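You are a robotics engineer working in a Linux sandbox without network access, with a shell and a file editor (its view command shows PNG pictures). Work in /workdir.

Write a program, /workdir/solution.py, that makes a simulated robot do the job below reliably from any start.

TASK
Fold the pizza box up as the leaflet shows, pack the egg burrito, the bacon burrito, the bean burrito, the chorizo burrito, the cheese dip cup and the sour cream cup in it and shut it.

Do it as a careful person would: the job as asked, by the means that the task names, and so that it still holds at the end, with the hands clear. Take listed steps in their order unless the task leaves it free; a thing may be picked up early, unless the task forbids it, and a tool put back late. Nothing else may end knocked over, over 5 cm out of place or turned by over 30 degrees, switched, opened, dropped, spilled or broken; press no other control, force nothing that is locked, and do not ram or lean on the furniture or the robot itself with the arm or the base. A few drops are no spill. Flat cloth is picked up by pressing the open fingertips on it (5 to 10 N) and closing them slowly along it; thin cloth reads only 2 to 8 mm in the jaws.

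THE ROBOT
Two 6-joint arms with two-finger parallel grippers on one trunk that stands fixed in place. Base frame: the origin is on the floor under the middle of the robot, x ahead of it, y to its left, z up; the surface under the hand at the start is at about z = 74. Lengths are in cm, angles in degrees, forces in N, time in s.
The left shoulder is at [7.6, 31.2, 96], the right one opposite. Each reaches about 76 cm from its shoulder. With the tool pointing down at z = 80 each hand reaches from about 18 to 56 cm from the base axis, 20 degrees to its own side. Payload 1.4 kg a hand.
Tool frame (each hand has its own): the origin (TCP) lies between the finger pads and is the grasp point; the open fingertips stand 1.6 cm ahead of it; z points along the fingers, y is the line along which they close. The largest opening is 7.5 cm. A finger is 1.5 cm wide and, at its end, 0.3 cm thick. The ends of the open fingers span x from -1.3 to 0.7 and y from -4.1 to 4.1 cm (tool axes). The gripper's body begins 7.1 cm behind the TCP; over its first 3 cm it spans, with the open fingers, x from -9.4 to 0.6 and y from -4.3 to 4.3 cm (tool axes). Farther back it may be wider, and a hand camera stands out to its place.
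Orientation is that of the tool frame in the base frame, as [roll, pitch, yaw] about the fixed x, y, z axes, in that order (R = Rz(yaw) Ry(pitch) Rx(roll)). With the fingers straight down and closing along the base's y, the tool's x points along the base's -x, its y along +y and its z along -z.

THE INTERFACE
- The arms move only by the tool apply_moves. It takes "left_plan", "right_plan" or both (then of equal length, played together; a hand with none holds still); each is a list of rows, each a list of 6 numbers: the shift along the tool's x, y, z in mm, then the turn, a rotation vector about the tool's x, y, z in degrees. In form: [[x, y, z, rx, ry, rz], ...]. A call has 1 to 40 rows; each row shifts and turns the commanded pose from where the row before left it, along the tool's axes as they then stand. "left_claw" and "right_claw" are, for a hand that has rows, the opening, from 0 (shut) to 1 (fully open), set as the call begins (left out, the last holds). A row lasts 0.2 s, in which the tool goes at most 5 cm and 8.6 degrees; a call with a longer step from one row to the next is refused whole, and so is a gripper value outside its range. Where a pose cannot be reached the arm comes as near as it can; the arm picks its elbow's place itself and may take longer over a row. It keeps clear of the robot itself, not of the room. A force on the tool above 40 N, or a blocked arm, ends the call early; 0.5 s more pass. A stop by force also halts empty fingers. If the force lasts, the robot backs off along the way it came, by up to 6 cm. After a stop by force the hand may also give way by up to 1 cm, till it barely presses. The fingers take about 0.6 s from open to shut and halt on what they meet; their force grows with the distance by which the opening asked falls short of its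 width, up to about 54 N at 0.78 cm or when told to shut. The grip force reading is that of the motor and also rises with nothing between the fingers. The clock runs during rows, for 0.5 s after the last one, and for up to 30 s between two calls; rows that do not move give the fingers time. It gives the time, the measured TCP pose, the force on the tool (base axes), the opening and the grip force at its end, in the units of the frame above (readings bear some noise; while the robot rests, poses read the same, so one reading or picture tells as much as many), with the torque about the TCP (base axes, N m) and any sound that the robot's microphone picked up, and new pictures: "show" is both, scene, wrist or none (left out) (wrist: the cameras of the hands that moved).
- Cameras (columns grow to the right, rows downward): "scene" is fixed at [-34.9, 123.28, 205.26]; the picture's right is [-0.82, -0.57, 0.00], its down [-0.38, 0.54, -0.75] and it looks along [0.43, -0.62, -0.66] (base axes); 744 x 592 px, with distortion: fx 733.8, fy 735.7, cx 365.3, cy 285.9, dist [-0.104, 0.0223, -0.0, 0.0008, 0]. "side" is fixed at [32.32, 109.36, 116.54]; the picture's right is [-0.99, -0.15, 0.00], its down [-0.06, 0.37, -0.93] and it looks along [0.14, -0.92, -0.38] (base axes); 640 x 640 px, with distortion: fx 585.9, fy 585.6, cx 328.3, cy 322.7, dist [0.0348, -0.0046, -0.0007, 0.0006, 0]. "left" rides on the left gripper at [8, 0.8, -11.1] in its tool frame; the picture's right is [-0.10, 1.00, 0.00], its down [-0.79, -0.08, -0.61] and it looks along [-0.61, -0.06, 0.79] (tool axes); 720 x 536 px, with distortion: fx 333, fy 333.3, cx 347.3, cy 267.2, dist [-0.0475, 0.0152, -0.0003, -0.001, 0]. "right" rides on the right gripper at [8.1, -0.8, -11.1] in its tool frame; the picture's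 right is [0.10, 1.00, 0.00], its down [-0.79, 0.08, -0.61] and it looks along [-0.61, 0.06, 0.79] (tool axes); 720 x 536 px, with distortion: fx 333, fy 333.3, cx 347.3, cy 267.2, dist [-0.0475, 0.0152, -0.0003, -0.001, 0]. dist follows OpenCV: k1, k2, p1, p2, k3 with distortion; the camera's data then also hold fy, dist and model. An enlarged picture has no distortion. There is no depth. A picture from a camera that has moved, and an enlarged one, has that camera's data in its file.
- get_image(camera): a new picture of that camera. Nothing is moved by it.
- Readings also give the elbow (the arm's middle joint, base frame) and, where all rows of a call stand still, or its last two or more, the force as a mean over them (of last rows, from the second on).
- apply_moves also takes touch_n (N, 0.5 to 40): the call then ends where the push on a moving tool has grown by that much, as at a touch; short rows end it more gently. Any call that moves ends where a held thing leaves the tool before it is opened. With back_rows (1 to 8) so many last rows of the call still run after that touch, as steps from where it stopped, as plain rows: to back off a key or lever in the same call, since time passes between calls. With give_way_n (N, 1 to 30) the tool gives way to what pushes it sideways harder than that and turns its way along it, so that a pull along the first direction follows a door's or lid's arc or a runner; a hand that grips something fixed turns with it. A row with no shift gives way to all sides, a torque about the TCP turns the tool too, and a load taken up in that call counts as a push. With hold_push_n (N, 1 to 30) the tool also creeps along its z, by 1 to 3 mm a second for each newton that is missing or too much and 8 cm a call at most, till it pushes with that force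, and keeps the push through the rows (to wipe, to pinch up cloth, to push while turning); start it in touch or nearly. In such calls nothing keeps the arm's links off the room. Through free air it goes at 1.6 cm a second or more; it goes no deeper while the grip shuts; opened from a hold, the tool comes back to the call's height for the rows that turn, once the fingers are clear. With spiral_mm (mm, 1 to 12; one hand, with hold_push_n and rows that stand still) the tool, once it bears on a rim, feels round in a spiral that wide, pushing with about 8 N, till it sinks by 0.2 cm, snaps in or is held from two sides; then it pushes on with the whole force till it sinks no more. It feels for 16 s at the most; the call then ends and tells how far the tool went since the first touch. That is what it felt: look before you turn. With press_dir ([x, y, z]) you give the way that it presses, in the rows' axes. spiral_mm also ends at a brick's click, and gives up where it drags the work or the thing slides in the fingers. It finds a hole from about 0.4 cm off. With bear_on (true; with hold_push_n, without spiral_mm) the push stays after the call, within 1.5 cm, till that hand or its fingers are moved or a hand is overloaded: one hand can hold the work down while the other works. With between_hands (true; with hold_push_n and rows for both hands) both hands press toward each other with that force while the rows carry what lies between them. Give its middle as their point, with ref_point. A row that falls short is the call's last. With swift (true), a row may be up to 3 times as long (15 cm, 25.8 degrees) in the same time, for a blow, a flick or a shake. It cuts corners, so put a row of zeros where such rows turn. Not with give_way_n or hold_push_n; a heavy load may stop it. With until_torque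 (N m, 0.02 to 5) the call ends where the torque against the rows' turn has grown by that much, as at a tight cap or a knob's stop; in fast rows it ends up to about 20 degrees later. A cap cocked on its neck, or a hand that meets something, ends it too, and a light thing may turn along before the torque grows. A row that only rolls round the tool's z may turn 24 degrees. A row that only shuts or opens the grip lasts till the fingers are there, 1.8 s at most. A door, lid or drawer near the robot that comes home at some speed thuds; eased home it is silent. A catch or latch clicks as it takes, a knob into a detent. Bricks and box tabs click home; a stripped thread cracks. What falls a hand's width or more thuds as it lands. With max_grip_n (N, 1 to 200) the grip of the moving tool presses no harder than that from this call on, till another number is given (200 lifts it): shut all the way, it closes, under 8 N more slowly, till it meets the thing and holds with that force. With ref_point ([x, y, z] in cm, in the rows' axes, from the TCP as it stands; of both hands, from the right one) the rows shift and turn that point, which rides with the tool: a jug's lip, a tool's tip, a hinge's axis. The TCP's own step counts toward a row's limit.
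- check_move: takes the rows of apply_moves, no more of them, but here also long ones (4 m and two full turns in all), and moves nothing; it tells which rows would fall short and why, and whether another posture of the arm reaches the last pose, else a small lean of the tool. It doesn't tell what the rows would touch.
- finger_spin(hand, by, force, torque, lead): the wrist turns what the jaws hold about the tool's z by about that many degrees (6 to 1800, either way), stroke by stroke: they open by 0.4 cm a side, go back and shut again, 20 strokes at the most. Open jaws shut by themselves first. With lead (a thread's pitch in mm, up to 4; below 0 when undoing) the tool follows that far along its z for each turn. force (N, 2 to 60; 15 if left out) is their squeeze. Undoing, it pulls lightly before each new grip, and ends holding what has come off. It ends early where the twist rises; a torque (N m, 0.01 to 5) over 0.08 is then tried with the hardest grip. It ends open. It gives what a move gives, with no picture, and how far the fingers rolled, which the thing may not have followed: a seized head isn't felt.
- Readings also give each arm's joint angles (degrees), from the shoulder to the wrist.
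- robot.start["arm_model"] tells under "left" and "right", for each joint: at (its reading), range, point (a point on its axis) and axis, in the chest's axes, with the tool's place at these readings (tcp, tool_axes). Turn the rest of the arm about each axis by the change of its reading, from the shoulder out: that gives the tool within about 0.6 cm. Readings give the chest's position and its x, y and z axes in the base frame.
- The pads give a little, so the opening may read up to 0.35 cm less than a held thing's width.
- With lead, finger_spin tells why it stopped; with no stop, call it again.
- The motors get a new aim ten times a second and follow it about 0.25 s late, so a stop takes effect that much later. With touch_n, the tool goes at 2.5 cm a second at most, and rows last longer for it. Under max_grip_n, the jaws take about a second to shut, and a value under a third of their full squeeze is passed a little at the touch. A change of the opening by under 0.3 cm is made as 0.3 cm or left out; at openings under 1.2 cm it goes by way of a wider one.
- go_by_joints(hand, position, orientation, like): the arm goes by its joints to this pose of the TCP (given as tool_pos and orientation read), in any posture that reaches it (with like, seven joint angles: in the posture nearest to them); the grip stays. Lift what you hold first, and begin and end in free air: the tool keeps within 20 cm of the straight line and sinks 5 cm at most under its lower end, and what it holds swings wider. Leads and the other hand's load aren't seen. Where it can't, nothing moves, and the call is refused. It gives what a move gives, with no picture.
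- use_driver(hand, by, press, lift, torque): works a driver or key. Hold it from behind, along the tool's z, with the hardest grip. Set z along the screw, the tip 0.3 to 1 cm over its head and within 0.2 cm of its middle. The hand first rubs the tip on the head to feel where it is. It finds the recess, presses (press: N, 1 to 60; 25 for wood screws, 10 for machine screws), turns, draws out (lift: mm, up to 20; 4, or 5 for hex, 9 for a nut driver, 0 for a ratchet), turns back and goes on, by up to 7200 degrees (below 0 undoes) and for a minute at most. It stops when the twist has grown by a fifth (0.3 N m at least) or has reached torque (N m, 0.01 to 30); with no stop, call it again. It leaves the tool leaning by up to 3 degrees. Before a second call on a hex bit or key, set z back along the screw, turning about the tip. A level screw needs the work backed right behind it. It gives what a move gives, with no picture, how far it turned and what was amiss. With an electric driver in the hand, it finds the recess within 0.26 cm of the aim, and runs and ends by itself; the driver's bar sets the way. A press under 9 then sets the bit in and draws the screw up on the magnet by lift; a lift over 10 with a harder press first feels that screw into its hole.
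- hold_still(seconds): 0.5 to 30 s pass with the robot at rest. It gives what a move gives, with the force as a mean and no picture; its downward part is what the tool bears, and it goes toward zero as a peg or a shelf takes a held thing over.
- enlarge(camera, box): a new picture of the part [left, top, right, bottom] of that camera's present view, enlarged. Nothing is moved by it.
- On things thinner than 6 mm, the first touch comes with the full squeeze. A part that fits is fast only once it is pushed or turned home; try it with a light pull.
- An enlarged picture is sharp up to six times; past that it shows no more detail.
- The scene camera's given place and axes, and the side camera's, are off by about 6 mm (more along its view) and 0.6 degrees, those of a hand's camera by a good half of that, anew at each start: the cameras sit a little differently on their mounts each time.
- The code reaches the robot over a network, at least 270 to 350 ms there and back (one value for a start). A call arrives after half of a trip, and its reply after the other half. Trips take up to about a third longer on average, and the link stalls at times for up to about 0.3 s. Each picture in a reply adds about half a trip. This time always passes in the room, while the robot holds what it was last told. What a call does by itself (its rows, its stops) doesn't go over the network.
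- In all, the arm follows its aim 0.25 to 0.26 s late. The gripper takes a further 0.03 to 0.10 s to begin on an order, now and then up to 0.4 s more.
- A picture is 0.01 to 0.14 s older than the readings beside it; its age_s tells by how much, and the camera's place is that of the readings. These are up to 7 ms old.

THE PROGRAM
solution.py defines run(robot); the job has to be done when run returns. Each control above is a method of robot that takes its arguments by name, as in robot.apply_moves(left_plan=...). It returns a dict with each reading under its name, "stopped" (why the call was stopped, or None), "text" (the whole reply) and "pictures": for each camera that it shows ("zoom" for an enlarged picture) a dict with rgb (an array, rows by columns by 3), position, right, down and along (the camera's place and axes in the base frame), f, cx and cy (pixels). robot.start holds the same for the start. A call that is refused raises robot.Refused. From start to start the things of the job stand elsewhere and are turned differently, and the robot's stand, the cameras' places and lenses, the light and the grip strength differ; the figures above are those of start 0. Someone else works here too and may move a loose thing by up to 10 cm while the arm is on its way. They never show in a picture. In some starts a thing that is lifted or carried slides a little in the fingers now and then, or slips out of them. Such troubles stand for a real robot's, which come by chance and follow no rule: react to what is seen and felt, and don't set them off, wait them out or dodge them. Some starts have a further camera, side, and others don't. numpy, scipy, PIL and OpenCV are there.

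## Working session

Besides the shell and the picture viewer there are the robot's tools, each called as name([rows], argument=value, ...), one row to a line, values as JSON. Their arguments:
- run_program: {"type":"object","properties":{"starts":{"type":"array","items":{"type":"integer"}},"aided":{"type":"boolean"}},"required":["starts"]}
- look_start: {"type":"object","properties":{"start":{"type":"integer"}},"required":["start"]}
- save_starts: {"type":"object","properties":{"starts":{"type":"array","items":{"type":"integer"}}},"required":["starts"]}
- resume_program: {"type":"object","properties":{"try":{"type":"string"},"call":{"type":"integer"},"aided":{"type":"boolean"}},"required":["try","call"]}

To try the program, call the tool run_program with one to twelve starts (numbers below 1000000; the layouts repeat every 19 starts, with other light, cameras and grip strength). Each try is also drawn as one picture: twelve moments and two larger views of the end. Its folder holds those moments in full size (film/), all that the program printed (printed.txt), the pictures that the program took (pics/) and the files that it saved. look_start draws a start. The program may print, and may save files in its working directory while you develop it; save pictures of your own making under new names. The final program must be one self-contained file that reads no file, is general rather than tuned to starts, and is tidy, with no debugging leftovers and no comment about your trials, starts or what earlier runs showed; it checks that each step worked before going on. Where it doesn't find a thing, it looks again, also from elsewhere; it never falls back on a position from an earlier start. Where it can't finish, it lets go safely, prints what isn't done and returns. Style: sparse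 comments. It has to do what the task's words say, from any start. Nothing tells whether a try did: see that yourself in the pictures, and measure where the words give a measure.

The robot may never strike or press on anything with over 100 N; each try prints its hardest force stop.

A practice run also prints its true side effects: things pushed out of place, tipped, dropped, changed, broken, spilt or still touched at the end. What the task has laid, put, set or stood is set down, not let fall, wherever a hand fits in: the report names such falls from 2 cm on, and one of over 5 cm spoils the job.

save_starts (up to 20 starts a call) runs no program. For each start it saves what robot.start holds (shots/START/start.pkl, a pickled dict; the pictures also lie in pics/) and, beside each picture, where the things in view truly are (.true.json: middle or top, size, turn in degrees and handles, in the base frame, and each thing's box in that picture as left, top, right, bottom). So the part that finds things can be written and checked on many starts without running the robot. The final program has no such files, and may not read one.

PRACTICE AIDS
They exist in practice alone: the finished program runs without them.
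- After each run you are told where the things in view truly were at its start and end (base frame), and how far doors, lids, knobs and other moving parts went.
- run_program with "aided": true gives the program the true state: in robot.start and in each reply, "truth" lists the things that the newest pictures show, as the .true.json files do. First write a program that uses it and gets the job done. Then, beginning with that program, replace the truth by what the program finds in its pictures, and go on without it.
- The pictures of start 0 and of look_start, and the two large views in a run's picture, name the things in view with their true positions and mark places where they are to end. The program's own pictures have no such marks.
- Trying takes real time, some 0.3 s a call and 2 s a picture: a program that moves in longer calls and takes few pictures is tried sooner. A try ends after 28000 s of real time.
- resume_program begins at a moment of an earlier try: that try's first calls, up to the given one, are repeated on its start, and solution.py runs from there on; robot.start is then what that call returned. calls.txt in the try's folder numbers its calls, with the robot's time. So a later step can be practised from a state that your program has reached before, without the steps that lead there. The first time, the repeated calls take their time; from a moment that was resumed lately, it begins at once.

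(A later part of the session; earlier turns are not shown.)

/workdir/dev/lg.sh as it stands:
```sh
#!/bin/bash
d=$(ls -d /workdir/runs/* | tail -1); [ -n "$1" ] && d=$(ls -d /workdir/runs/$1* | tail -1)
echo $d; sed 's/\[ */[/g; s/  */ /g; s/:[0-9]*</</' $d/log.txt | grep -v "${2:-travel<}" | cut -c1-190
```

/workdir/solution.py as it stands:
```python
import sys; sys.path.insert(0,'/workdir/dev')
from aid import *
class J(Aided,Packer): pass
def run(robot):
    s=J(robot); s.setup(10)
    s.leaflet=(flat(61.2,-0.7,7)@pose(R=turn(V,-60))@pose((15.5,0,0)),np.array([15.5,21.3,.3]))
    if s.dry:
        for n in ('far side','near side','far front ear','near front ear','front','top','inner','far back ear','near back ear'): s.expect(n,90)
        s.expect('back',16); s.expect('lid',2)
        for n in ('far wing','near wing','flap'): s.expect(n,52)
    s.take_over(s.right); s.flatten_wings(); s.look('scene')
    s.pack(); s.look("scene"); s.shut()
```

```bash
cd /workdir; dev/lg.sh 069 'zzz' | grep 'LOOK l' | sed 's/fs=.*inner=[0-9]* //' | head -7; dev/lg.sh 069 'zzz' | grep -A100 'choose shut r' | sed 's/fs=.*inner=[0-9]* //' | cut -c1-130; n=$(grep -A3 'choose shut r' runs/069*/log.txt | grep -o '^#[0-9]*' | head -1 | tr -d '#'); dev/m 069 $n:999 5 310
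```

```text
#9 LOOK l back=11 fw=51 nw=52 flap=54 [38.9, -10.4, 76.3] 0.0 11
#29 LOOK l back=11 fw=51 nw=172 flap=54 [38.9, -10.4, 76.3] 0.0 11
#32 LOOK l back=11 fw=51 nw=98 flap=54 [38.9, -10.4, 76.3] 0.0 11
#34 LOOK l back=11 fw=51 nw=98 flap=54 [38.9, -10.4, 76.3] 0.0 11
#48 LOOK l back=11 fw=172 nw=98 flap=54 [38.9, -10.4, 76.3] 0.0 11
#51 LOOK l back=11 fw=95 nw=98 flap=54 [38.9, -10.4, 76.3] 0.0 11
#133 LOOK l back=11 fw=95 nw=98 flap=54 [38.8, -10.6, 74.1] 0.0 0
 choose shut r 2.5 z=[0.0, 0.0, -1.0] x=[0.0, 1.0, 0.0]
 choose shut l 3.5 z=[0.0, -0.82, -0.57] x=[-0.97, -0.15, 0.21]
 choose park r 2.5 z=[0.0, 0.0, -1.0] x=[-0.78, 0.62, 0.0]
#171 travel<park:659 r tip=[-12.3 -35.8 20.7] F=[0. 0.1 -1. ] w=4.93 g=0
#172 travel<shut:1048 l tip=[4.2 40.3 3.4] F=[-0.6 0.2 -0.2] w=0.00 g=42
#173 LOOK l back=11 fw=95 nw=98 flap=54 [38.8, -10.6, 74.1] 0.0 0
#174 shut<run:12 l tip=[4. 34.5 1.1] F=[-0.4 -0.2 -0.2] w=0.00 g=42
#175 LOOK l back=11 fw=95 nw=98 flap=54 [38.8, -10.6, 74.1] 0.0 0
#176 shut<run:12 l tip=[4.2 26.1 17.4] F=[-1. -0.3 -0.1] w=0.00 g=43
#177 LOOK s back=43 lid=7 fw=95 nw=98 flap=54 [38.8, -10.6, 74.1] 0.0 0
#178 shut<run:12 l tip=[4. 6.7 17.9] F=[-0.2 -1.2 -0.5] w=0.00 g=42
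#179 LOOK s back=90 lid=18 fw=95 nw=98 flap=54 [38.8, -10.6, 74.1] 0.0 0
#180 shut<run:12 l tip=[4.4 1.7 11.8] F=[-0.5 -0.2 -2.2] w=0.00 g=42
#181 LOOK s back=90 lid=57 fw=95 nw=98 flap=54 [38.8, -10.6, 74.1] 0.0 0
#182 travel<shut:1056 r tip=[-0.1 -17.7 11.9] F=[-0. -0.6 0.6] w=0.00 g=40
#183 shut<run:12 l tip=[4.3 1.3 10. ] F=[-0. -1. -2.2] w=0.00 g=42
#184 settle<shut:1058 r tip=[0.1 -14.6 7.7] F=[0.2 -0.7 0.7] w=0.00 g=39
#185 settle<shut:1058 r tip=[0.1 -14.7 7.8] F=[0.2 -0.7 0.8] w=0.00 g=39
#186 LOOK r back=90 lid=67 fw=95 nw=98 flap=54 [38.8, -10.6, 74.1] 0.0 0
#187 LOOK s back=90 lid=67 fw=95 nw=98 flap=54 [38.8, -10.6, 74.1] 0.0 0
#188 shut<run:12 r tip=[-0.1 -13.3 7.4] F=[0.2 0.5 -0.1] w=0.00 g=39
#189 LOOK r back=90 lid=68 fw=95 nw=98 flap=58 [38.8, -10.6, 74.1] 0.0 0
#190 shut<run:12 r tip=[-0.1 -12.4 6.6] F=[-0.2 2.4 1.2] w=0.00 g=39
#191 LOOK r back=90 lid=67 fw=95 nw=98 flap=73 [38.8, -10.6, 74.1] 0.0 0
#192 shut<run:12 r tip=[-0.3 -10.9 6.2] F=[0.1 2.7 1.9] w=0.00 g=39
#193 LOOK r back=90 lid=67 fw=95 nw=98 flap=95 [38.8, -10.6, 74.1] 0.0 0
#194 shut<run:12 r tip=[-0.3 -9.1 6.1] F=[-0.1 2.7 2.9] w=0.00 g=39
#195 LOOK r back=90 lid=67 fw=95 nw=98 flap=114 [38.9, -10.6, 74.1] 0.0 0
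#196 LOOK s back=90 lid=67 fw=95 nw=98 flap=114 [38.9, -10.6, 74.1] 0.0 0
#197 shut<run:12 l tip=[4.2 1.3 9.5] F=[0.3 -4.5 -9.3] w=0.00 g=43
#198 LOOK r back=90 lid=70 fw=95 nw=98 flap=111 [38.9, -10.6, 74.1] 0.0 0
#199 shut<run:12 l tip=[4.3 1.6 8.6] F=[0. -4.6 -10.9] w=0.00 g=42
#200 LOOK r back=86 lid=78 fw=95 nw=98 flap=106 [38.9, -10.6, 74.1] 0.0 0
#201 shut<run:12 l tip=[4.4 1.5 7.9] F=[0.2 -5. -13.5] w=0.00 g=43
#202 LOOK r back=87 lid=81 fw=94 nw=98 flap=101 [38.9, -10.6, 74.1] 0.0 0
#203 shut<run:12 r tip=[0.1 -18.1 11.8] F=[-0.1 0.2 1.2] w=0.00 g=39
#204 LOOK r back=89 lid=93 fw=94 nw=97 flap=87 [38.8, -10.5, 74.1] 0.0 0
#205 shut<run:12 l tip=[4.5 1.6 5.7] F=[-1.2 -1.7 -15.4] w=0.00 g=42
#206 LOOK s back=89 lid=93 fw=94 nw=97 flap=88 [38.8, -10.5, 74.1] 0.0 0
#207 lift_off<shut:1073 l tip=[4.8 1.4 6.2] F=[-0.3 -0.4 -1.8] w=0.00 g=43
#208 lift_off<shut:1073 l tip=[4.6 1.6 11.8] F=[-0. -0.2 -0.8] w=0.00 g=42
#209 LOOK s back=88 lid=94 fw=94 nw=97 flap=86 [38.8, -10.5, 74.1] 0.0 0
#211 LOOK s back=88 lid=94 fw=94 nw=97 flap=86 [38.8, -10.5, 74.1] 0.0 0
/workdir/runs/069_start10 19
```

View /tmp/a.png

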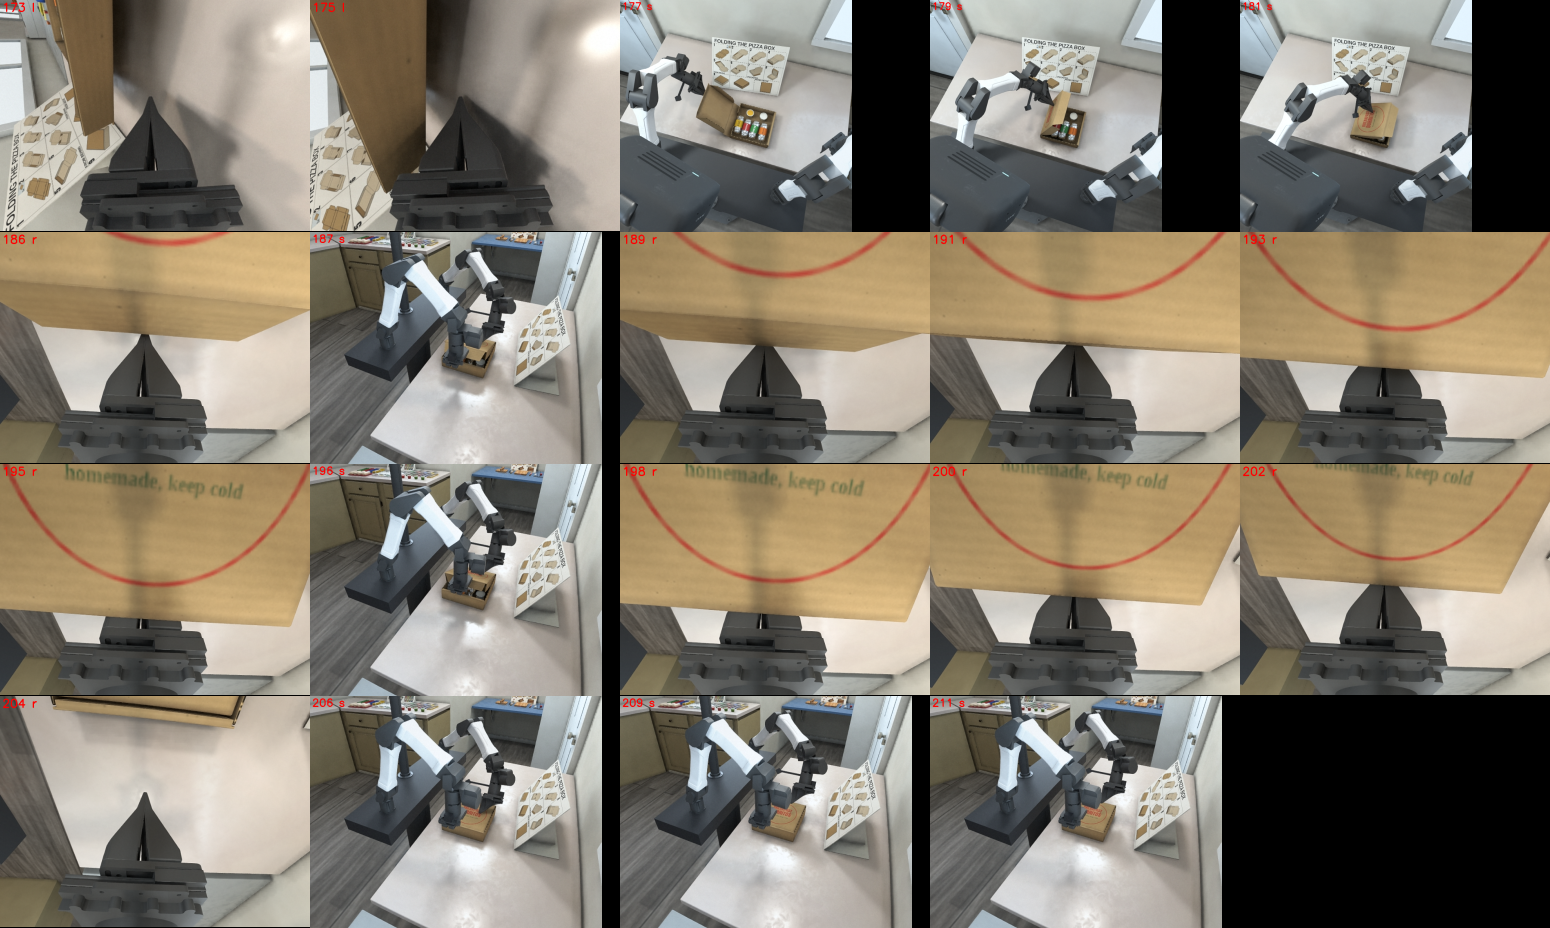

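```bash
cd /workdir; for r in 038 047 049 050; do echo "== $r"; tail -n +3 runs/$r*/solution.py | cut -c1-220; done; ls runs/038*/ | head -20; cut -c1-170 runs/038*/log.txt | head -120
```

```text
== 038
==> runs/038_start10/solution.py <==
def run(robot):
    b=Bot(robot); park(b,'right'); park(b,'left')
    for side in (1,-1):
        for k in range(1):
            W,B=b.box()
            h=crease(b,W(10.15*side,0),B[:,0]*side,5.55,('left','right'))
            if h: break
            return
        if h: park(b,h)
        b.pic('scene'); b.angles()

==> runs/038_start12/solution.py <==
def run(robot):
    b=Bot(robot); park(b,'right'); park(b,'left')
    for side in (1,-1):
        for k in range(1):
            W,B=b.box()
            h=crease(b,W(10.15*side,0),B[:,0]*side,5.55,('left','right'))
            if h: break
            return
        if h: park(b,h)
        b.pic('scene'); b.angles()
== 047
def run(robot):
    FROM.append('038'); b=Bot(robot); b.pic('scene'); W,B=b.box()
    av=[x for su in (1,-1) for x in ear_path(b,'right',su,-1,142 if su<0 else 104)[::2]]
    press(b,'left',[W(0,8,0)],20,av)
    ear(b,'right',1,-1,104); ear(b,'right',-1,-1,142); release(b,'left'); b.pic('scene')
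    G=front_up(b,'right'); b.pic('scene'); front_over(b,'right',*G)
== 049
def run(robot):
    FROM.append('047'); b=Bot(robot); b.pic('scene'); W,B=b.box()
    G=front_up(b,'right'); b.pic('scene'); front_over(b,'right',*G)
== 050
def run(robot):
    FROM.append('049'); b=Bot(robot); b.pic('scene'); W,B=b.box()
    G=b.meas('left') if robot.start['t'] else (W(-10.6,5,3.3),frame(-up,y=-B[:,0]*-1)@Ry(-28))
    front_over(b,'right',G[0]*[1,1,0]+[0,0,77.3],G[1])
runs/038_start10/:
calls.txt
data.pkl
film
film.png
log.txt
pics
printed.txt
solution.py
text.txt

runs/038_start12/:
calls.txt
data.pkl
film
film.png
log.txt
pics
printed.txt
solution.py
#1  r p=[ 29.9 -42.   94.8] err=[-0.1  0.  -0.2] F=[ 0.5 -0.6  2.3] w=7.51 g=0.0
#2  l p=[30.  41.9 94.9] err=[ 0.  -0.1 -0.1] F=[0.1 1.1 1.2] w=7.51 g=0.0
plan (24.9, 'left', -3.5, 1, -15, 7, 1.0)
#3  l p=[50.5  8.4 78.4] err=[0.4 0.  1. ] F=[ 0.9 -0.5 -2.4] w=6.49 g=0.1
#4 touch l p=[50.2  8.5 76.2] err=[ 0.7 -0.2  1.5] F=[ 0.2 -0.2 -4.4] w=6.49 g=0.0
#5 slide l p=[49.8  8.4 76. ] err=[3.3 0.9 1. ] F=[-4.5 -2.7 -2.5] w=6.53 g=1.6
#6 slide l p=[49.5  8.3 76.1] err=[3.9 1.  1.1] F=[-5.2 -2.9 -2.7] w=6.53 g=1.8
#7 slide l p=[49.   8.  76.1] err=[4.2 0.9 1.1] F=[-4.9 -2.8 -2.8] w=6.53 g=1.9
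#8 slide l p=[48.6  7.8 76.2] err=[4.3 0.9 1.2] F=[-5.1 -2.8 -3. ] w=6.53 g=2.1
     [39.0, -0.8, 74.2] 25.0 0
#10 press l p=[48.3  7.7 75.3] err=[ 6.3 -2.9  7.1] F=[ -2.1  -0.9 -22.7] w=6.49 g=0.0
   level -6 0.2 -0.05
#11 press l p=[48.6  7.8 75.5] err=[ 6.1 -2.9  7.3] F=[ -1.1  -0.2 -23.9] w=6.49 g=0.1
   level -8.0 2.0 -0.64
#12 press l p=[48.3  7.7 75.4] err=[ 6.1 -3.   7.2] F=[ -1.6  -0.5 -23.1] w=6.49 g=0.0
   level -6.8 0.9 -0.3
#13 press l p=[48.3  7.7 75.3] err=[ 6.2 -2.9  7.1] F=[ -1.8  -0.7 -23. ] w=6.49 g=0.1
   level -6.3 0.5 -0.09
#14 nip l p=[48.6  7.8 75.3] err=[ 6.6 -2.8  7.1] F=[ -2.5  -1.  -22.9] w=5.81 g=6.2
#15 lift l p=[47.5  7.4 75.8] err=[ 8.1 -3.1  5.8] F=[ -3.9  -0.2 -14.3] w=3.94 g=0.0
    rs=6 [38.7, -0.8, 74.1] 25.0 0
#17 back l p=[49.7  8.3 75.6] err=[ 2.7 -2.3  5.3] F=[  2.    1.  -16.9] w=5.92 g=0.9
#18 close l p=[49.5  8.2 75.5] err=[ 3.6 -3.   6.7] F=[  1.8   0.5 -21.2] w=5.17 g=14.9
    rs=4 [38.9, -0.6, 74.1] 25.0 0
#20 up l p=[48.   7.3 76.6] err=[ 4.8 -2.8  4.7] F=[-2.6  0.9 -8.6] w=4.86 g=13.9
    rs=46 [38.9, -0.6, 74.1] 25.0 0
#22 back l p=[49.8  8.2 75.6] err=[ 2.  -2.3  5.5] F=[  2.    1.  -17.6] w=5.92 g=0.6
#23 close l p=[49.6  8.1 75.5] err=[ 2.9 -3.1  6.9] F=[  2.1   0.8 -22.1] w=5.03 g=20.0
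    rs=17 [39.1, -0.5, 74.1] 24.0 0
#25 up l p=[48.1  7.1 76.6] err=[ 4.9 -2.8  4.8] F=[-2.   0.9 -8.6] w=4.32 g=18.4
    rs=64 [39.1, -0.5, 74.1] 24.0 0
#27 back l p=[49.6  8.2 75.6] err=[ 1.5 -2.3  5.6] F=[  3.2   1.1 -17.6] w=5.85 g=0.0
#28 close l p=[49.6  8.1 75.6] err=[ 2.6 -3.   7. ] F=[  2.9   0.7 -21.9] w=4.73 g=21.2
    rs=26 [39.0, -0.3, 74.1] 24.0 0
#30 up l p=[47.8  7.1 77. ] err=[ 4.6 -2.8  5.3] F=[  1.6   1.1 -11.4] w=3.06 g=18.5
    rs=82 [39.1, -0.3, 74.1] 24.0 0
   TXT ['stopped in row 4 (left hand): the held thing left the tool; the commanded pose is now the measured one']
#32 pinch l p=[47.2  6.7 75.6] err=[0. 0. 0.] F=[0. 0. 0.] w=0.24 g=31.3
    rs=130 [40.3, -0.2, 74.3] 25.0 1
#34 over l p=[46.5  6.7 75.2] err=[ 1.3 -0.7  1.8] F=[ 0.   0.1 -1.4] w=0.24 g=30.8
    rs=131 [39.8, -0.1, 74.1] 25.0 0
#36 ease l p=[48.   7.2 76.5] err=[-0.2 -0.   0.3] F=[ 0.5 -0.4 -0.9] w=0.24 g=30.7
#37 off l p=[47.6  7.4 82.6] err=[-0.6  0.2 -1.4] F=[0.6 0.1 4.5] w=5.47 g=0.0
    rs=74 [39.7, -0.2, 74.2] 23.0 0
#39  l p=[30.9 42.  94.8] err=[ 0.9  0.  -0.2] F=[0.8 1.9 5.5] w=5.47 g=0.1
    rs=74 [39.7, -0.2, 74.2] 23.0 0
plan (25.4, 'left', 0, -1, -5, 6, 1.0)
   gap 2.5 arms 18.6 at #41  row 19 [array([27., -6., 77.])]
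#41  l p=[26.6 -5.9 78.3] err=[-0.5 -0.   0.8] F=[ 0.1 -0.6 -4.3] w=6.49 g=0.1
#42 touch l p=[26.7 -6.  76.4] err=[-0.3 -0.5  1.4] F=[ 1.   0.  -6.5] w=6.46 g=0.1
#43 slide l p=[27.9 -5.4 76.4] err=[-1.3 -0.9  0.7] F=[ 3.1  1.1 -4. ] w=6.49 g=0.1
#44 slide l p=[28.2 -5.2 76.4] err=[-1.3 -0.8  0.7] F=[ 2.8  1.1 -3.9] w=6.49 g=0.7
    rs=74 [39.7, -0.2, 74.2] 23.0 0
#46 press l p=[28.1 -5.1 75.8] err=[ 1.5 -3.2  5.7] F=[  1.    0.4 -24.6] w=6.46 g=0.1
   level -6 1.9 -0.59
#47 press l p=[28.2 -5.  75.8] err=[ 1.5 -3.2  5.6] F=[  0.7   0.4 -24.6] w=6.46 g=0.0
   level -4.8 1.6 -0.55
#48 press l p=[28.2 -5.1 75.8] err=[ 1.4 -3.2  5.6] F=[  1.2   0.7 -24.5] w=6.46 g=0.0
   level -4.3 1.2 -0.6
#49 press l p=[28.1 -5.1 75.8] err=[ 1.2 -3.2  5.6] F=[  1.3   0.8 -24.3] w=6.46 g=0.2
   level -3.1 1.2 -0.59
#50 press l p=[28.3 -5.  75.7] err=[ 1.2 -3.2  5.5] F=[  1.2   0.9 -24.1] w=6.46 g=0.1
   level -1.9 1.0 -0.53
#51 press l p=[28.3 -5.  75.7] err=[ 1.1 -3.2  5.5] F=[  1.6   1.1 -24.1] w=6.46 g=0.2
   level -1.4 0.5 -0.54
#52 press l p=[28.4 -5.  75.7] err=[ 1.1 -3.2  5.5] F=[  1.8   1.2 -24.1] w=6.46 g=0.1
   level -0.9 0.2 -0.27
#53 press l p=[28.4 -5.  75.7] err=[ 1.  -3.2  5.5] F=[  2.2   1.4 -24.2] w=6.46 g=0.0
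   level -0.4 -0.2 -0.1
#54 nip l p=[28.4 -5.  75.7] err=[ 1.  -3.2  5.5] F=[  2.5   1.4 -23.9] w=5.75 g=8.7
#55 lift l p=[29.3 -4.8 77.1] err=[-2.  -2.9  7. ] F=[  4.4   2.2 -24.6] w=5.51 g=10.0
    rs=74 ls=27 [39.6, -0.4, 74.1] 22.0 0
#57 back l p=[27.9 -5.2 75.9] err=[ 2.  -1.8  4.1] F=[ -1.9  -0.8 -17.6] w=5.98 g=0.4
#58 close l p=[27.9 -5.1 75.8] err=[ 2.5 -2.4  5.2] F=[ -1.1  -0.3 -22.5] w=5.54 g=15.6
    rs=74 ls=8 [39.4, -0.4, 74.1] 22.0 0
#60 up l p=[29.7 -4.9 77.9] err=[-0.8 -1.4  5.4] F=[ -0.3   1.  -15.1] w=5.03 g=16.2
    rs=74 ls=51 [39.4, -0.4, 74.1] 22.0 0
#62 back l p=[27.4 -5.5 75.9] err=[ 2.1 -1.6  4.2] F=[ -2.2  -1.4 -17.7] w=5.95 g=0.0
#63 close l p=[27.7 -5.4 75.8] err=[ 2.7 -2.1  5.3] F=[ -1.5  -0.8 -22.5] w=4.93 g=20.6
    rs=74 ls=17 [39.3, -0.5, 74.2] 22.0 0
#65 up l p=[29.7 -5.1 77.9] err=[-0.6 -1.4  5.7] F=[ -1.1   0.6 -16.2] w=4.69 g=20.7
    rs=74 ls=61 [39.3, -0.5, 74.1] 22.0 0
#67 back l p=[27.5 -5.6 75.8] err=[ 2.3 -1.5  4.2] F=[ -2.6  -1.4 -17.4] w=5.92 g=0.6
#68 close l p=[27.8 -5.5 75.7] err=[ 2.9 -2.1  5.2] F=[ -2.1  -0.7 -22.4] w=4.56 g=20.4
    rs=74 ls=29 [39.0, -0.5, 74.1] 22.0 0
#70 up l p=[29.9 -5.1 78. ] err=[-0.5 -1.3  5.9] F=[ -2.1  -0.2 -15.9] w=3.71 g=13.0
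    rs=74 ls=81 [39.0, -0.5, 74.1] 22.0 0
   TXT ['stopped in row 4 (left hand): the held thing left the tool; the commanded pose is now the measured one']
#72 pinch l p=[29.9 -4.7 77.2] err=[0. 0. 0.] F=[0. 0. 0.] w=0.34 g=9.4
    rs=74 ls=131 [37.7, -1.2, 74.2] 20.0 0
#74 over l p=[30.5 -4.5 76.4] err=[-0.2 -0.3  3.1] F=[-0.5 -1.8 -5.8] w=0.24 g=31.4
    rs=73 ls=132 [38.1, -1.4, 74.1] 19.0 0
#76 ease l p=[29.1 -5.1 76.4] err=[0.2 0.1 0.3] F=[-0.8 -0.2 -1.6] w=0.24 g=31.1
#77 off l p=[28.9 -5.1 82.8] err=[-0.   0.1 -1.2] F=[-1.1  1.1  3.9] w=5.54 g=0.0
    rs=73 ls=74 [38.3, -1.6, 74.1] 19.0 0
#79  l p=[31.1 42.2 94.2] err=[ 1.1  0.2 -0.8] F=[-1.5 -0.8  4.3] w=5.54 g=0.0
    rlw=1 rs=73 ls=74 [38.3, -1.6, 74.1] 19.0 0
#1  r p=[ 30.1 -41.8  94.9] err=[ 0.1  0.2 -0.1] F=[-0.1 -1.5  1.6] w=7.49 g=0.2
#2  l p=[29.8 42.3 95.4] err=[-0.1  0.3  0.4] F=[ 0.9 -1.7 -2.2] w=7.49 g=0.1
plan (24.6, 'left', -7, 1, -15, 9, 1.0)
#3  l p=[52.3 17.3 78.5] err=[0.3 0.2 1. ] F=[ 0.4 -0.6 -3. ] w=6.5 g=0.1
#4 touch l p=[52.  17.2 76.4] err=[ 0.6 -0.   1.6] F=[-0.1 -0.6 -5.1] w=6.5 g=0.0
#5 slide l p=[51.4 17.  76.3] err=[3.1 0.8 1.1] F=[-3.6 -2.3 -2.4] w=6.53 g=0.8
#6 slide l p=[51.1 16.8 76.3] err=[3.7 0.9 1. ] F=[-4.5 -2.6 -2.4] w=6.53 g=1.1
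#7 slide l p=[49.6 16.3 76.5] err=[3.1 0.6 1.2] F=[-3.9 -2.3 -3.6] w=6.53 g=1.2
     [41.4, 4.6, 74.2] 25.0 0
#9 press l p=[48.9 16.8 75.4] err=[ 5.8 -1.1  6. ] F=[ -1.8  -1.4 -21.7] w=6.47 g=0.0
   level -6 0.1 -0.64
#10 press l p=[48.8 16.7 75.4] err=[ 6.1 -1.2  6. ] F=[ -1.6  -1.2 -21.3] w=6.5 g=0.0
   level -4.8 0.0 -0.67
#11 press l p=[48.7 16.7 75.3] err=[ 6.4 -1.2  5.9] F=[ -2.   -1.3 -21.3] w=6.5 g=0.0
   level -3.6 -0.1 -0.22
#12 press l p=[48.7 16.7 75.3] err=[ 6.5 -1.2  5.8] F=[ -2.2  -1.6 -21. ] w=6.5 g=0.1
   level -3.1 -0.6 -0.28
#13 press l p=[48.7 16.7 75.3] err=[ 6.6 -1.2  5.8] F=[ -2.5  -1.5 -21.4] w=6.47 g=0.0
   level -2.6 -0.6 0.64
#14 nip l p=[48.7 16.7 75.3] err=[ 6.6 -1.1  5.8] F=[ -2.7  -1.6 -21.6] w=6.34 g=9.3
#15 lift l p=[47.2 16.3 76.3] err=[ 8.1 -2.2  5.1] F=[ -3.2  -0.1 -13.7] w=4.55 g=0.1
    rs=4 [41.4, 4.7, 74.1] 25.0 0
#17 back l p=[49.  17.2 75.8] err=[ 2.9 -1.3  4.1] F=[  1.4   0.8 -15.5] w=5.95 g=0.1
```

```bash
cd /workdir; tail -n +21 runs/038_start12/log.txt | cut -c1-120; for d in runs/0[0-3]*; do [ -f $d/log.txt ] && echo "$(basename $d): $(grep -o '^#[0-9]* [a-z0-9]* [lr] ' $d/log.txt | awk '{print $2"/"$3}' | uniq | head -14 | tr '\n' ' ') max=$(grep -o '[rl]s=[0-9]*' $d/log.txt | cut -d= -f2 | sort -n | tail -1)"; done | cut -c1-150
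```

```text
#15 lift l p=[47.2 16.3 76.3] err=[ 8.1 -2.2  5.1] F=[ -3.2  -0.1 -13.7] w=4.55 g=0.1
    rs=4 [41.4, 4.7, 74.1] 25.0 0
#17 back l p=[49.  17.2 75.8] err=[ 2.9 -1.3  4.1] F=[  1.4   0.8 -15.5] w=5.95 g=0.1
#18 close l p=[48.9 17.3 75.7] err=[ 3.9 -1.7  5.3] F=[  1.4   0.5 -19.9] w=2.99 g=2.9
     [41.1, 4.7, 74.2] 26.0 0
#20 up l p=[46.7 16.4 75.5] err=[ 4.7 -2.1  3.9] F=[-1.7  1.1 -6.1] w=0.0 g=0.1
    rbe=0 rs=0 [41.0, 5.0, 74.1] 26.0 0
MISSED
#22  l p=[46.4 16.8 81.3] err=[-0.3  0.4 -0.7] F=[-1.7 -0.7  2.2] w=0.0 g=0.1
    rbe=0 rs=4 [41.0, 5.0, 74.1] 26.0 0
008_start0: l/  max=1
009_start0: l/  max=
010_start0: l/  max=11
011_start0: l/  max=17
012_start0: l/  max=43
013_start0: l/  max=54
014_start0: l/ r/ l/ r/ l/  max=
015_start0: l/ r/ l/ r/ l/  max=25
016_start5: l/ fix/l l/  max=
017_start4: r/ hold/r r/  max=
018_start5:  max=
019_start5: r/ fix/r r/ r0/r r4/r r8/r r12/r r16/r r20/r r24/r r28/r r32/r r36/r r40/r  max=
020_start5: l/ r/ l/ hold/l r/ push4/r a0/r a4/r a8/r a13/r r/ push7/r a0/r a4/r  max=
021_start5: l/ r/ l/ hold/l r/ push4/r a0/r a4/r a8/r a13/r r/ push7/r a0/r a4/r  max=11
022_start5: l/ r/ l/ hold/l r/ push6/r a0/r a4/r a8/r a13/r a19/r  max=
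023_start0: l/ hold/l l/  max=24
024_start0: r/  max=
025_start5:  max=
026_start0: l/ hold/l r/ a27/r a32/r a40/r a50/r a60/r a70/r a80/r a90/r r/  max=97
027_start0: l/ hold/l r/ a60/r a75/r a90/r a105/r a120/r a135/r a150/r a160/r a170/r r/  max=138
028_start4: r/ touch/r press/r close/r roll3/r roll6/r roll10/r roll15/r roll22/r roll30/r roll40/r roll50/r pinch/r over/r  max=7
029_start4: r/ touch/r press/r close/r roll3/r roll6/r roll10/r roll15/r roll22/r roll30/r  max=31
030_start3: r/ touch/r press/r close/r roll4/r roll14/r roll26/r seat/r up/r pinch/r over/r ease/r off/r  max=27
030_start4: r/ touch/r press/r close/r roll4/r roll14/r roll26/r seat/r up/r pinch/r over/r ease/r off/r r/  max=28
031_start3: r/ touch/r press/r close/r roll4/r roll14/r roll24/r back/r close/r up/r back/r close/r up/r pinch/r  max=32
031_start4: r/ touch/r press/r close/r roll4/r roll14/r roll24/r back/r close/r up/r pinch/r over/r ease/r carry/r  max=1
032_start3: r/ touch/r press/r close/r roll5/r roll18/r r/ touch/r  max=1
032_start4: r/ touch/r press/r close/r roll5/r roll18/r r/ touch/r press/r close/r roll5/r roll18/r r/  max=
033_start3: r/ touch/r press/r close/r slide/r roll5/r roll12/r roll20/r up/r back/r close/r up/r back/r close/r  max=137
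033_start4: r/ touch/r press/r close/r slide/r roll5/r roll12/r roll20/r r/ touch/r press/r  max=
034_start4: r/  max=
035_start10: l/ touch/l slide/l press/l nip/l roll5/l roll12/l roll20/l l/ r/ l/ touch/l slide/l press/l  max=
035_start2: l/ touch/l slide/l press/l nip/l roll5/l roll12/l roll20/l l/ r/ l/ touch/l slide/l press/l  max=
035_start4: r/ touch/r slide/r press/r nip/r roll5/r roll12/r roll20/r r/ l/ r/ touch/r slide/r press/r  max=1
035_start9: l/ touch/l slide/l press/l nip/l roll5/l roll12/l roll20/l l/ r/ l/ touch/l slide/l press/l  max=
036_start10: l/ touch/l slide/l press/l nip/l roll5/l roll12/l roll20/l l/  max=1
037_start10: l/ touch/l slide/l press/l nip/l lift/l up/l pinch/l over/l ease/l off/l l/ touch/l slide/l  max=18
037_start12: l/ touch/l slide/l press/l nip/l lift/l up/l pinch/l over/l ease/l off/l l/  max=18
038_start10: r/ l/ touch/l slide/l press/l nip/l lift/l back/l close/l up/l back/l close/l up/l back/l  max=132
038_start12: r/ l/ touch/l slide/l press/l nip/l lift/l back/l close/l up/l l/  max=4
039_start10: l/ hold/l r/ ear/r out/r r/ ear/r out/r r/ touch/r slide/r lift/r off/r  max=108
```

```bash
cd /workdir; f(){ grep -v '^   gap\|^   TXT' runs/$1*/log.txt | sed 's/p=\[[^]]*\] //; s/err=\[[^]]*\] //; s/F=\[[^]]*\] //; s/  */ /g; s/ g=.*//' | awk '/^#/{printf "%s%s", (NR>1?"\n":""), $0; next}{printf " ->%s",$0}END{print ""}' | grep -- '->' | cut -c1-130; }; echo 047; f 047 | head -9; echo 049; f 049 | head -8; echo 050; f 050; echo 057; f 057; echo 058; f 058
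```

```text
047
 ->resumed [array([-1.1, -0.2, 0.8]), array([ 0.1, -0.2, 0.2])] ->ear right 1 -1 7.4 -1 0 ->ear right -1 -1 8.2 1 0 ->press 0 30 3
#3 hold l w=0.0 ->ear right 1 -1 7.8 -1 0
#6 pinch r w=0.2 -> rlw=1 rs=88 ls=74 [38.3, -1.9, 74.1] 19.0 0
#8 ear r w=0.24 -> rlw=1 rs=82 ls=74 rfe=103 [38.3, -1.9, 74.1] 19.0 0
#11 out r w=2.62 -> rlw=1 rs=74 ls=74 rfe=54 [38.3, -1.9, 74.1] 19.0 0 ->ear right -1 -1 8.2 1 0
#15 pinch r w=2.11 -> rlw=1 lfe=-2 rs=74 ls=74 rfe=54 [38.3, -1.9, 74.1] 19.0 0
#17 ear r w=0.24 -> rlw=1 lfe=142 rs=74 ls=89 rfe=54 [38.3, -1.9, 74.1] 19.0 0
#20 out r w=2.65 -> rlw=1 lfe=76 rs=74 ls=74 rfe=54 [38.3, -1.9, 74.1] 19.0 0
#22 release l w=0.0 ->grip 0 11 3.3 1.0 -1 -28
049
 ->resumed [array([-0.1, 0.4, 0. ]), array([ 0.4, -0.2, 0.3])] ->grip 2 9 4.4 1.0 -1 -14
#5 grip l w=0.2 -> lfe=76 ls=85 rfe=54 [37.9, -2.6, 74.2] 17.0 0
#8 tilt l w=0.2 -> lfe=76 bw=-3 ls=76 rfe=54 [37.7, -2.6, 78.3] 16.0 10
#13 down l w=0.2 -> lfe=76 bw=1 fw=10 ls=87 wt=5 iw=4 rfe=54 [37.8, -2.3, 74.4] 17.0 2
#16 lift r w=7.04 -> lfe=78 fw=33 ls=85 wt=8 iw=6 rfe=56 [37.8, -2.1, 74.1] 17.0 0
#19 lift r w=7.04 -> lfe=94 fw=91 ls=85 wt=4 iw=2 rfe=92 [37.8, -2.1, 74.1] 17.0 0
#22 off r w=7.0 -> lfe=82 fw=46 ls=85 wt=1 iw=1 rfe=63 [37.8, -2.1, 74.1] 17.0 0
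#26 over r w=5.2 -> lfe=90 fw=90 ls=85 wt=5 iw=5 rfe=92 [37.9, -2.1, 74.1] 17.0 0
050
 ->resumed [array([-1.8, 1.3, -1.2]), array([ 0.4, -0.3, 0.3])]
#3 stop r w=6.6 -> ls=85 iw=5 wt=6 fw=90 rfe=92 lfe=90 [37.9, -2.1, 74.1] 17.0 0
#7 over r w=6.6 -> ls=92 iw=13 wt=59 fw=90 rfe=118 lfe=90 [38.3, -2.1, 74.1] 16.0 0
#11 leave l w=3.33 -> ls=92 iw=12 wt=61 fw=90 rfe=119 lfe=90 [38.3, -1.9, 74.1] 16.0 0 ->grip 1 51 6.3 1.0 1 -28
#17 grip l w=0.27 -> ls=92 iw=11 wt=70 fw=90 rfe=90 lfe=90 rs=91 [38.3, -1.5, 74.2] 15.0 0
#20 upright l w=0.68 -> ls=92 iw=10 wt=71 fw=90 rfe=90 lfe=90 rs=92 [37.5, -1.2, 74.1] 18.0 0
#23 over r w=6.6 -> ls=92 iw=40 wt=79 fw=90 rfe=90 lfe=90 rs=92 [37.5, -1.2, 74.1] 18.0 0
#26 over r w=5.85 -> ls=92 iw=73 wt=84 fw=90 rfe=90 lfe=90 rs=92 [37.4, -1.3, 74.1] 18.0 0
#29 over r w=4.56 -> ls=92 iw=80 wt=84 fw=90 rfe=90 lfe=90 rs=92 [37.3, -1.4, 74.1] 18.0 0
#32 squeeze r w=1.97 -> ls=92 iw=86 wt=80 fw=90 rfe=90 lfe=90 rs=92 [37.2, -1.8, 74.2] 18.0 0
#35 down r w=1.8 -> ls=92 iw=91 wt=77 fw=90 rfe=90 lfe=90 rs=92 [37.1, -1.8, 74.1] 18.0 0
#38 off r w=4.45 -> ls=92 iw=51 wt=71 fw=90 rfe=90 lfe=90 rs=92 [37.1, -1.8, 74.1] 18.0 0
057
 ->resumed [array([-4.3, 2.3, -4. ]), array([ 1.5, -0.9, 0.1])] ->seat (-1, 7.5, -6, 1, -30, 1, 12, 30, np.float64(3.2), np.float6
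#4 r w=3.47 -> iw=76.0 fw=89.9 wt=73.9 rs=91.5 rfe=89.6 ls=88.5 lfe=89.6 [36.6, -1.9, 74.2] 16.0 0
#6 light r w=0.92 -> iw=111.0 fw=90.3 wt=69.1 rs=91.5 rfe=89.6 ls=88.3 lfe=89.8 [36.5, -1.9, 74.2] 16.0 0
#8 light r w=0.92 -> iw=111.0 fw=90.3 wt=69.1 rs=91.5 rfe=89.6 ls=88.3 lfe=89.8 [36.5, -1.9, 74.2] 16.0 0
#11 l w=3.74 -> iw=110.7 fw=90.1 wt=69.3 rs=88.3 rfe=89.7 ls=88.3 lfe=89.7 [36.3, -1.9, 74.2] 16.0 0 ->seat (-1, 7.5, -6, 1, -15, 
#17 top l w=0.0 -> iw=109.2 fw=90.0 wt=70.9 rs=88.4 rfe=89.6 ls=88.4 lfe=89.6 [36.3, -1.9, 74.2] 16.0 0
#19 top l w=0.0 -> iw=109.1 fw=89.9 wt=71.0 rs=88.4 rfe=89.6 ls=88.4 lfe=89.6 [36.2, -1.9, 74.2] 16.0 0
#21 top l w=0.0 -> iw=107.7 fw=89.9 wt=72.4 rs=88.4 rfe=89.6 ls=88.4 lfe=89.6 [36.2, -1.9, 74.1] 16.0 0
#23 top l w=0.0 -> iw=101.1 fw=90.0 wt=79.2 rs=88.8 rfe=89.6 ls=88.8 lfe=89.6 [36.2, -1.9, 74.2] 16.0 0
#27 open r w=2.04 -> iw=98.6 fw=89.9 wt=80.6 rs=88.8 rfe=89.6 ls=88.8 lfe=89.6 [36.2, -1.9, 74.2] 16.0 0
#29 release l w=0.0 -> iw=98.5 fw=89.6 wt=80.7 rs=88.8 rfe=89.6 ls=88.8 lfe=89.6 [36.2, -2.0, 74.2] 16.0 0
#32 off r w=4.52 -> iw=98.5 fw=89.6 wt=80.7 rs=88.8 rfe=89.6 ls=88.8 lfe=89.6 [36.2, -2.0, 74.2] 16.0 0
058
 ->resumed [array([ 0.2, 0.5, -0.1]), array([ 0.5, -0.4, 0.2])]
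#4 top5 r w=0.0 -> lfe=89.6 wt=80.7 rfe=89.6 iw=98.5 fw=89.6 ls=88.8 rs=88.8 [36.2, -2.0, 74.2] 16.0 0
#6 top15 r w=0.0 -> lfe=89.6 wt=80.7 rfe=89.6 iw=98.4 fw=89.6 ls=88.8 rs=88.8 [36.2, -2.0, 74.2] 16.0 0
#8 top22 r w=0.0 -> lfe=89.6 wt=83.6 rfe=89.6 iw=95.6 fw=89.6 ls=88.9 rs=88.9 [36.2, -2.0, 74.2] 16.0 0
#10 top27 r w=0.0 -> lfe=89.6 wt=89.3 rfe=89.6 iw=90.0 fw=89.6 ls=89.1 rs=89.1 [36.2, -2.0, 74.2] 16.0 0
#12 top31 r w=0.0 -> lfe=89.6 wt=90.9 rfe=89.6 iw=88.4 fw=89.6 ls=89.3 rs=89.3 [36.2, -2.0, 74.2] 16.0 0
#14 release r w=0.0 -> lfe=89.6 wt=90.9 rfe=89.6 iw=88.4 fw=89.5 ls=89.3 rs=89.3 [36.2, -2.0, 74.2] 16.0 0
```

```bash
cd /workdir; f(){ grep -v '^   gap\|^resumed' runs/$1*/log.txt | sed 's/err=\[[^]]*\] //; s/p=\[[^]]* \([0-9.]*\) *\]/z\1/; s/  */ /g; s/[rl]fe=[0-9.]* //g; s/ \[[0-9., -]*\] [0-9.]* [0-9]*$//; s/F=\[ */F[/' | awk '/^#/{printf "%s%s", (NR>1?"\n":""), $0; next}{printf " ->%s",$0}END{print ""}' | grep -- '->' | cut -c1-150; }; for r in 051 052 053 054 055 056; do echo "== $r $(grep -o "FROM.append('[0-9]*')" runs/$r*/solution.py)"; f $r; done; grep -i 'click\|sound' runs/05[0-8]*/text.txt | cut -c1-200 | head
```

```text
== 051 FROM.append('050')
#2 hard r z77.3 F[1.5 -1.3 -0. ] w=0.85 g=37.4 -> iw=111 fw=90 wt=69 rs=92 ls=88
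#4 pull r z77.4 F[1.5 -1.3 2.2] w=0.85 g=37.4 -> iw=111 fw=90 wt=70 rs=92 ls=88
#6 open r z76.4 F[0.7 -1. 1. ] w=2.65 g=0.1 -> iw=104 fw=90 wt=69 rs=92 ls=88
#8 low r z76.3 F[1. -1.3 1.5] w=0.85 g=54.9 -> iw=111 fw=90 wt=69 rs=92 ls=88
#10 off r z82.8 F[1.4 -1.8 2.5] w=4.45 g=0.1 -> iw=66 fw=90 wt=65 rs=92 ls=88
== 052 FROM.append('050')
#2 hard r z77.3 F[1.5 -1.3 -0. ] w=0.85 g=37.4 -> iw=111 fw=90 wt=69 rs=92 ls=88
#4 down r z F[-0.1 -0.3 -13.5] w=0.85 g=37.9 -> iw=110 fw=90 wt=70 rs=92 ls=88
#6 down r z76.8 F[-0.1 -0.3 -24.6] w=0.85 g=37.7 -> iw=110 fw=90 wt=70 rs=92 ls=88
#8 drag r z76.7 F[-0.2 -0.1 -26.8] w=0.88 g=38.2 -> iw=110 fw=90 wt=70 rs=92 ls=88
#10 drag r z76.7 F[-0. -0. -27.] w=0.88 g=39.2 -> iw=110 fw=90 wt=71 rs=92 ls=88
#12 drag r z76.7 F[-0.1 -0. -27. ] w=0.88 g=38.7 -> iw=109 fw=90 wt=71 rs=92 ls=88
#14 ease r z77.2 F[0. -0. -2.5] w=0.88 g=38.1 -> iw=109 fw=90 wt=71 rs=92 ls=88
#16 off r z83.3 F[1. -0.9 1.7] w=4.45 g=0.0 -> iw=65 fw=90 wt=66 rs=92 ls=88
== 053 FROM.append('050')
#2 hard r z77.3 F[1.5 -1.3 -0. ] w=0.85 g=37.4 -> iw=110.7 fw=90.2 wt=69.3 rs=91.5 ls=88.3
#4 open r z77.6 F[0.7 -0.9 2.1] w=2.18 g=0.1 -> iw=94.2 fw=90.1 wt=69.2 rs=91.5 ls=88.3
#6 close r z77.6 F[0.7 -0.1 2.1] w=0.88 g=32.0 -> iw=111.2 fw=90.1 wt=68.8 rs=91.5 ls=88.3
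#8 drag r z77.1 F[0.2 0. -14.2] w=0.88 g=32.3 -> iw=111.2 fw=90.3 wt=68.8 rs=91.5 ls=88.3
#11 open r z78.1 F[0.7 -1. -0.4] w=2.18 g=1.2 -> iw=92.0 fw=90.3 wt=68.4 rs=91.5 ls=88.3
#13 close r z78.1 F[0.4 -0.1 -0.3] w=0.85 g=33.8 -> iw=111.6 fw=90.3 wt=68.4 rs=91.5 ls=88.3
#15 drag r z77.6 F[0.1 0.1 -23.4] w=0.85 g=33.6 -> iw=111.6 fw=90.4 wt=68.5 rs=91.5 ls=88.3
#18 open r z F[1. -1.2 -0.1] w=2.18 g=1.6 -> iw=92.2 fw=90.3 wt=68.3 rs=91.5 ls=88.3
#20 close r z F[1.1 0. 0.4] w=0.88 g=31.8 -> iw=111.7 fw=90.4 wt=68.3 rs=91.5 ls=88.3
#22 drag r z77.2 F[0.1 -0. -28.3] w=0.88 g=31.0 -> iw=111.3 fw=90.4 wt=68.7 rs=91.5 ls=88.3
#25 off r z83.7 F[0.8 -0.2 2.6] w=4.45 g=0.1 -> iw=66.4 fw=90.0 wt=65.3 rs=91.7 ls=88.1
== 054 FROM.append('050')
#2 hard r z77.3 F[1.5 -1.3 -0. ] w=0.85 g=37.4 -> iw=110.7 fw=90.2 wt=69.3 rs=91.5 ls=88.3
#4 open r z78.5 F[0.6 -0.9 1.7] w=1.97 g=0.1 -> TXT ['stopped in row 6 (right hand): the held thing left the tool; the commanded pose is now the measu
#5 close r z78.4 F[0. 0. 0.] w=1.46 g=2.2 -> iw=106.4 fw=90.1 wt=69.1 rs=91.5 bw=1.5 ls=88.3 -> TXT ['stopped in row 5 (right hand): the held thing le
#7 drag r z78.3 F[0. 0. 0.] w=1.16 g=3.4 -> iw=107.8 fw=90.0 wt=69.3 rs=91.4 bw=1.2 ls=88.3
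#11 close r z78.8 F[-0.2 0.2 0.3] w=1.02 g=9.1 -> iw=108.8 fw=89.9 wt=69.4 rs=91.6 bw=1.3 ls=88.2
#13 drag r z77.7 F[-0.4 0.5 -15. ] w=1.05 g=10.3 -> iw=109.0 fw=89.9 wt=69.4 rs=91.6 ls=88.2
#17 close r z78.3 F[-0.2 0.2 2.3] w=0.92 g=10.9 -> iw=110.6 fw=90.0 wt=69.4 rs=91.6 ls=88.3
#19 drag r z77.2 F[-0.2 0.7 -18.7] w=0.99 g=13.3 -> iw=110.4 fw=90.0 wt=69.6 rs=91.6 ls=88.3
#23 close r z78.3 F[-0.3 0.1 2.3] w=0.92 g=23.1 -> iw=110.6 fw=90.0 wt=69.5 rs=91.6 ls=88.3
#25 drag r z77.5 F[-0.3 0.9 -26. ] w=0.92 g=22.6 -> iw=110.3 fw=90.0 wt=69.7 rs=91.6 ls=88.3
#28 off r z F[-0.2 -0.1 1.8] w=4.49 g=0.0 -> iw=71.2 fw=87.4 wt=63.6 rs=91.7 ls=86.4
== 055 FROM.append('050')
#2 r z77.3 F[1.7 -1.8 0.1] w=1.77 g=19.2 -> TXT ['stopped in row 2 (right hand): the held thing left the tool; the commanded pose is now the measured 
#4 r z77.5 F[0.9 -0.8 -0.4] w=0.92 g=21.6 -> iw=109.5 fw=90.1 wt=69.5 rs=91.5 ls=88.3
#6 drag r z76.7 F[0.2 -1.2 -5.2] w=1.05 g=6.7 -> iw=109.7 fw=90.0 wt=69.1 rs=91.5 ls=88.3
#10 r z77.2 F[0.8 -0.7 0.7] w=0.95 g=8.6 -> iw=110.5 fw=90.0 wt=69.5 rs=91.6 bw=1.1 ls=88.3
#12 drag r z76.7 F[0.1 -1.1 -5.4] w=0.99 g=8.7 -> iw=110.5 fw=90.0 wt=69.5 rs=91.6 ls=88.3
#16 r z F[0.7 -0.7 1.7] w=0.95 g=10.0 -> iw=110.5 fw=90.0 wt=69.6 rs=91.6 ls=88.3
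#18 drag r z76.6 F[0.2 -0.9 -4.7] w=0.95 g=11.4 -> iw=110.5 fw=90.0 wt=69.6 rs=91.6 ls=88.3
#22 r z77.1 F[0.7 -0.6 1.2] w=0.95 g=11.2 -> iw=110.5 fw=90.0 wt=69.5 rs=91.6 ls=88.3
#24 drag r z76.8 F[0.4 -0.8 -5.6] w=0.95 g=10.7 -> iw=110.5 fw=90.0 wt=69.5 rs=91.6 ls=88.3
#28 r z77.2 F[0.9 -0.6 1. ] w=0.95 g=12.0 -> iw=110.6 fw=90.0 wt=69.5 rs=91.6 ls=88.3
#30 drag r z76.9 F[0.5 -0.7 -5.9] w=0.95 g=11.8 -> iw=110.6 fw=90.0 wt=69.5 rs=91.6 ls=88.3 ->seat (-1, 7.5, -8, 1, -15, 1, 12, 30, np.float64(2.5), n
#32 l z88.1 F[0.3 -0.1 -0.4] w=3.77 g=0.1 -> TXT ['left hand out of reach, approached as far as the arm can: row 5 (row 5: the arm would meet the othe
== 056 FROM.append('050')
#2 l z84.2 F[-0.5 0.5 14.2] w=3.77 g=0.0 ->(np.float64(0.8194336188824753), array([50.25184124, -0.04795713, 81.3260621 ]), array([[-0.89951905, -0.37
#3 l z77.9 F[5.8 -5.9 10.9] w=7.45 g=0.0 -> iw=109.0 fw=90.4 wt=71.1 rs=91.4 ls=88.4
#8 r z77.5 F[1.8 -0.4 -0.6] w=0.85 g=54.7 -> iw=109.2 fw=90.4 wt=71.0 rs=91.3 ls=88.4
```

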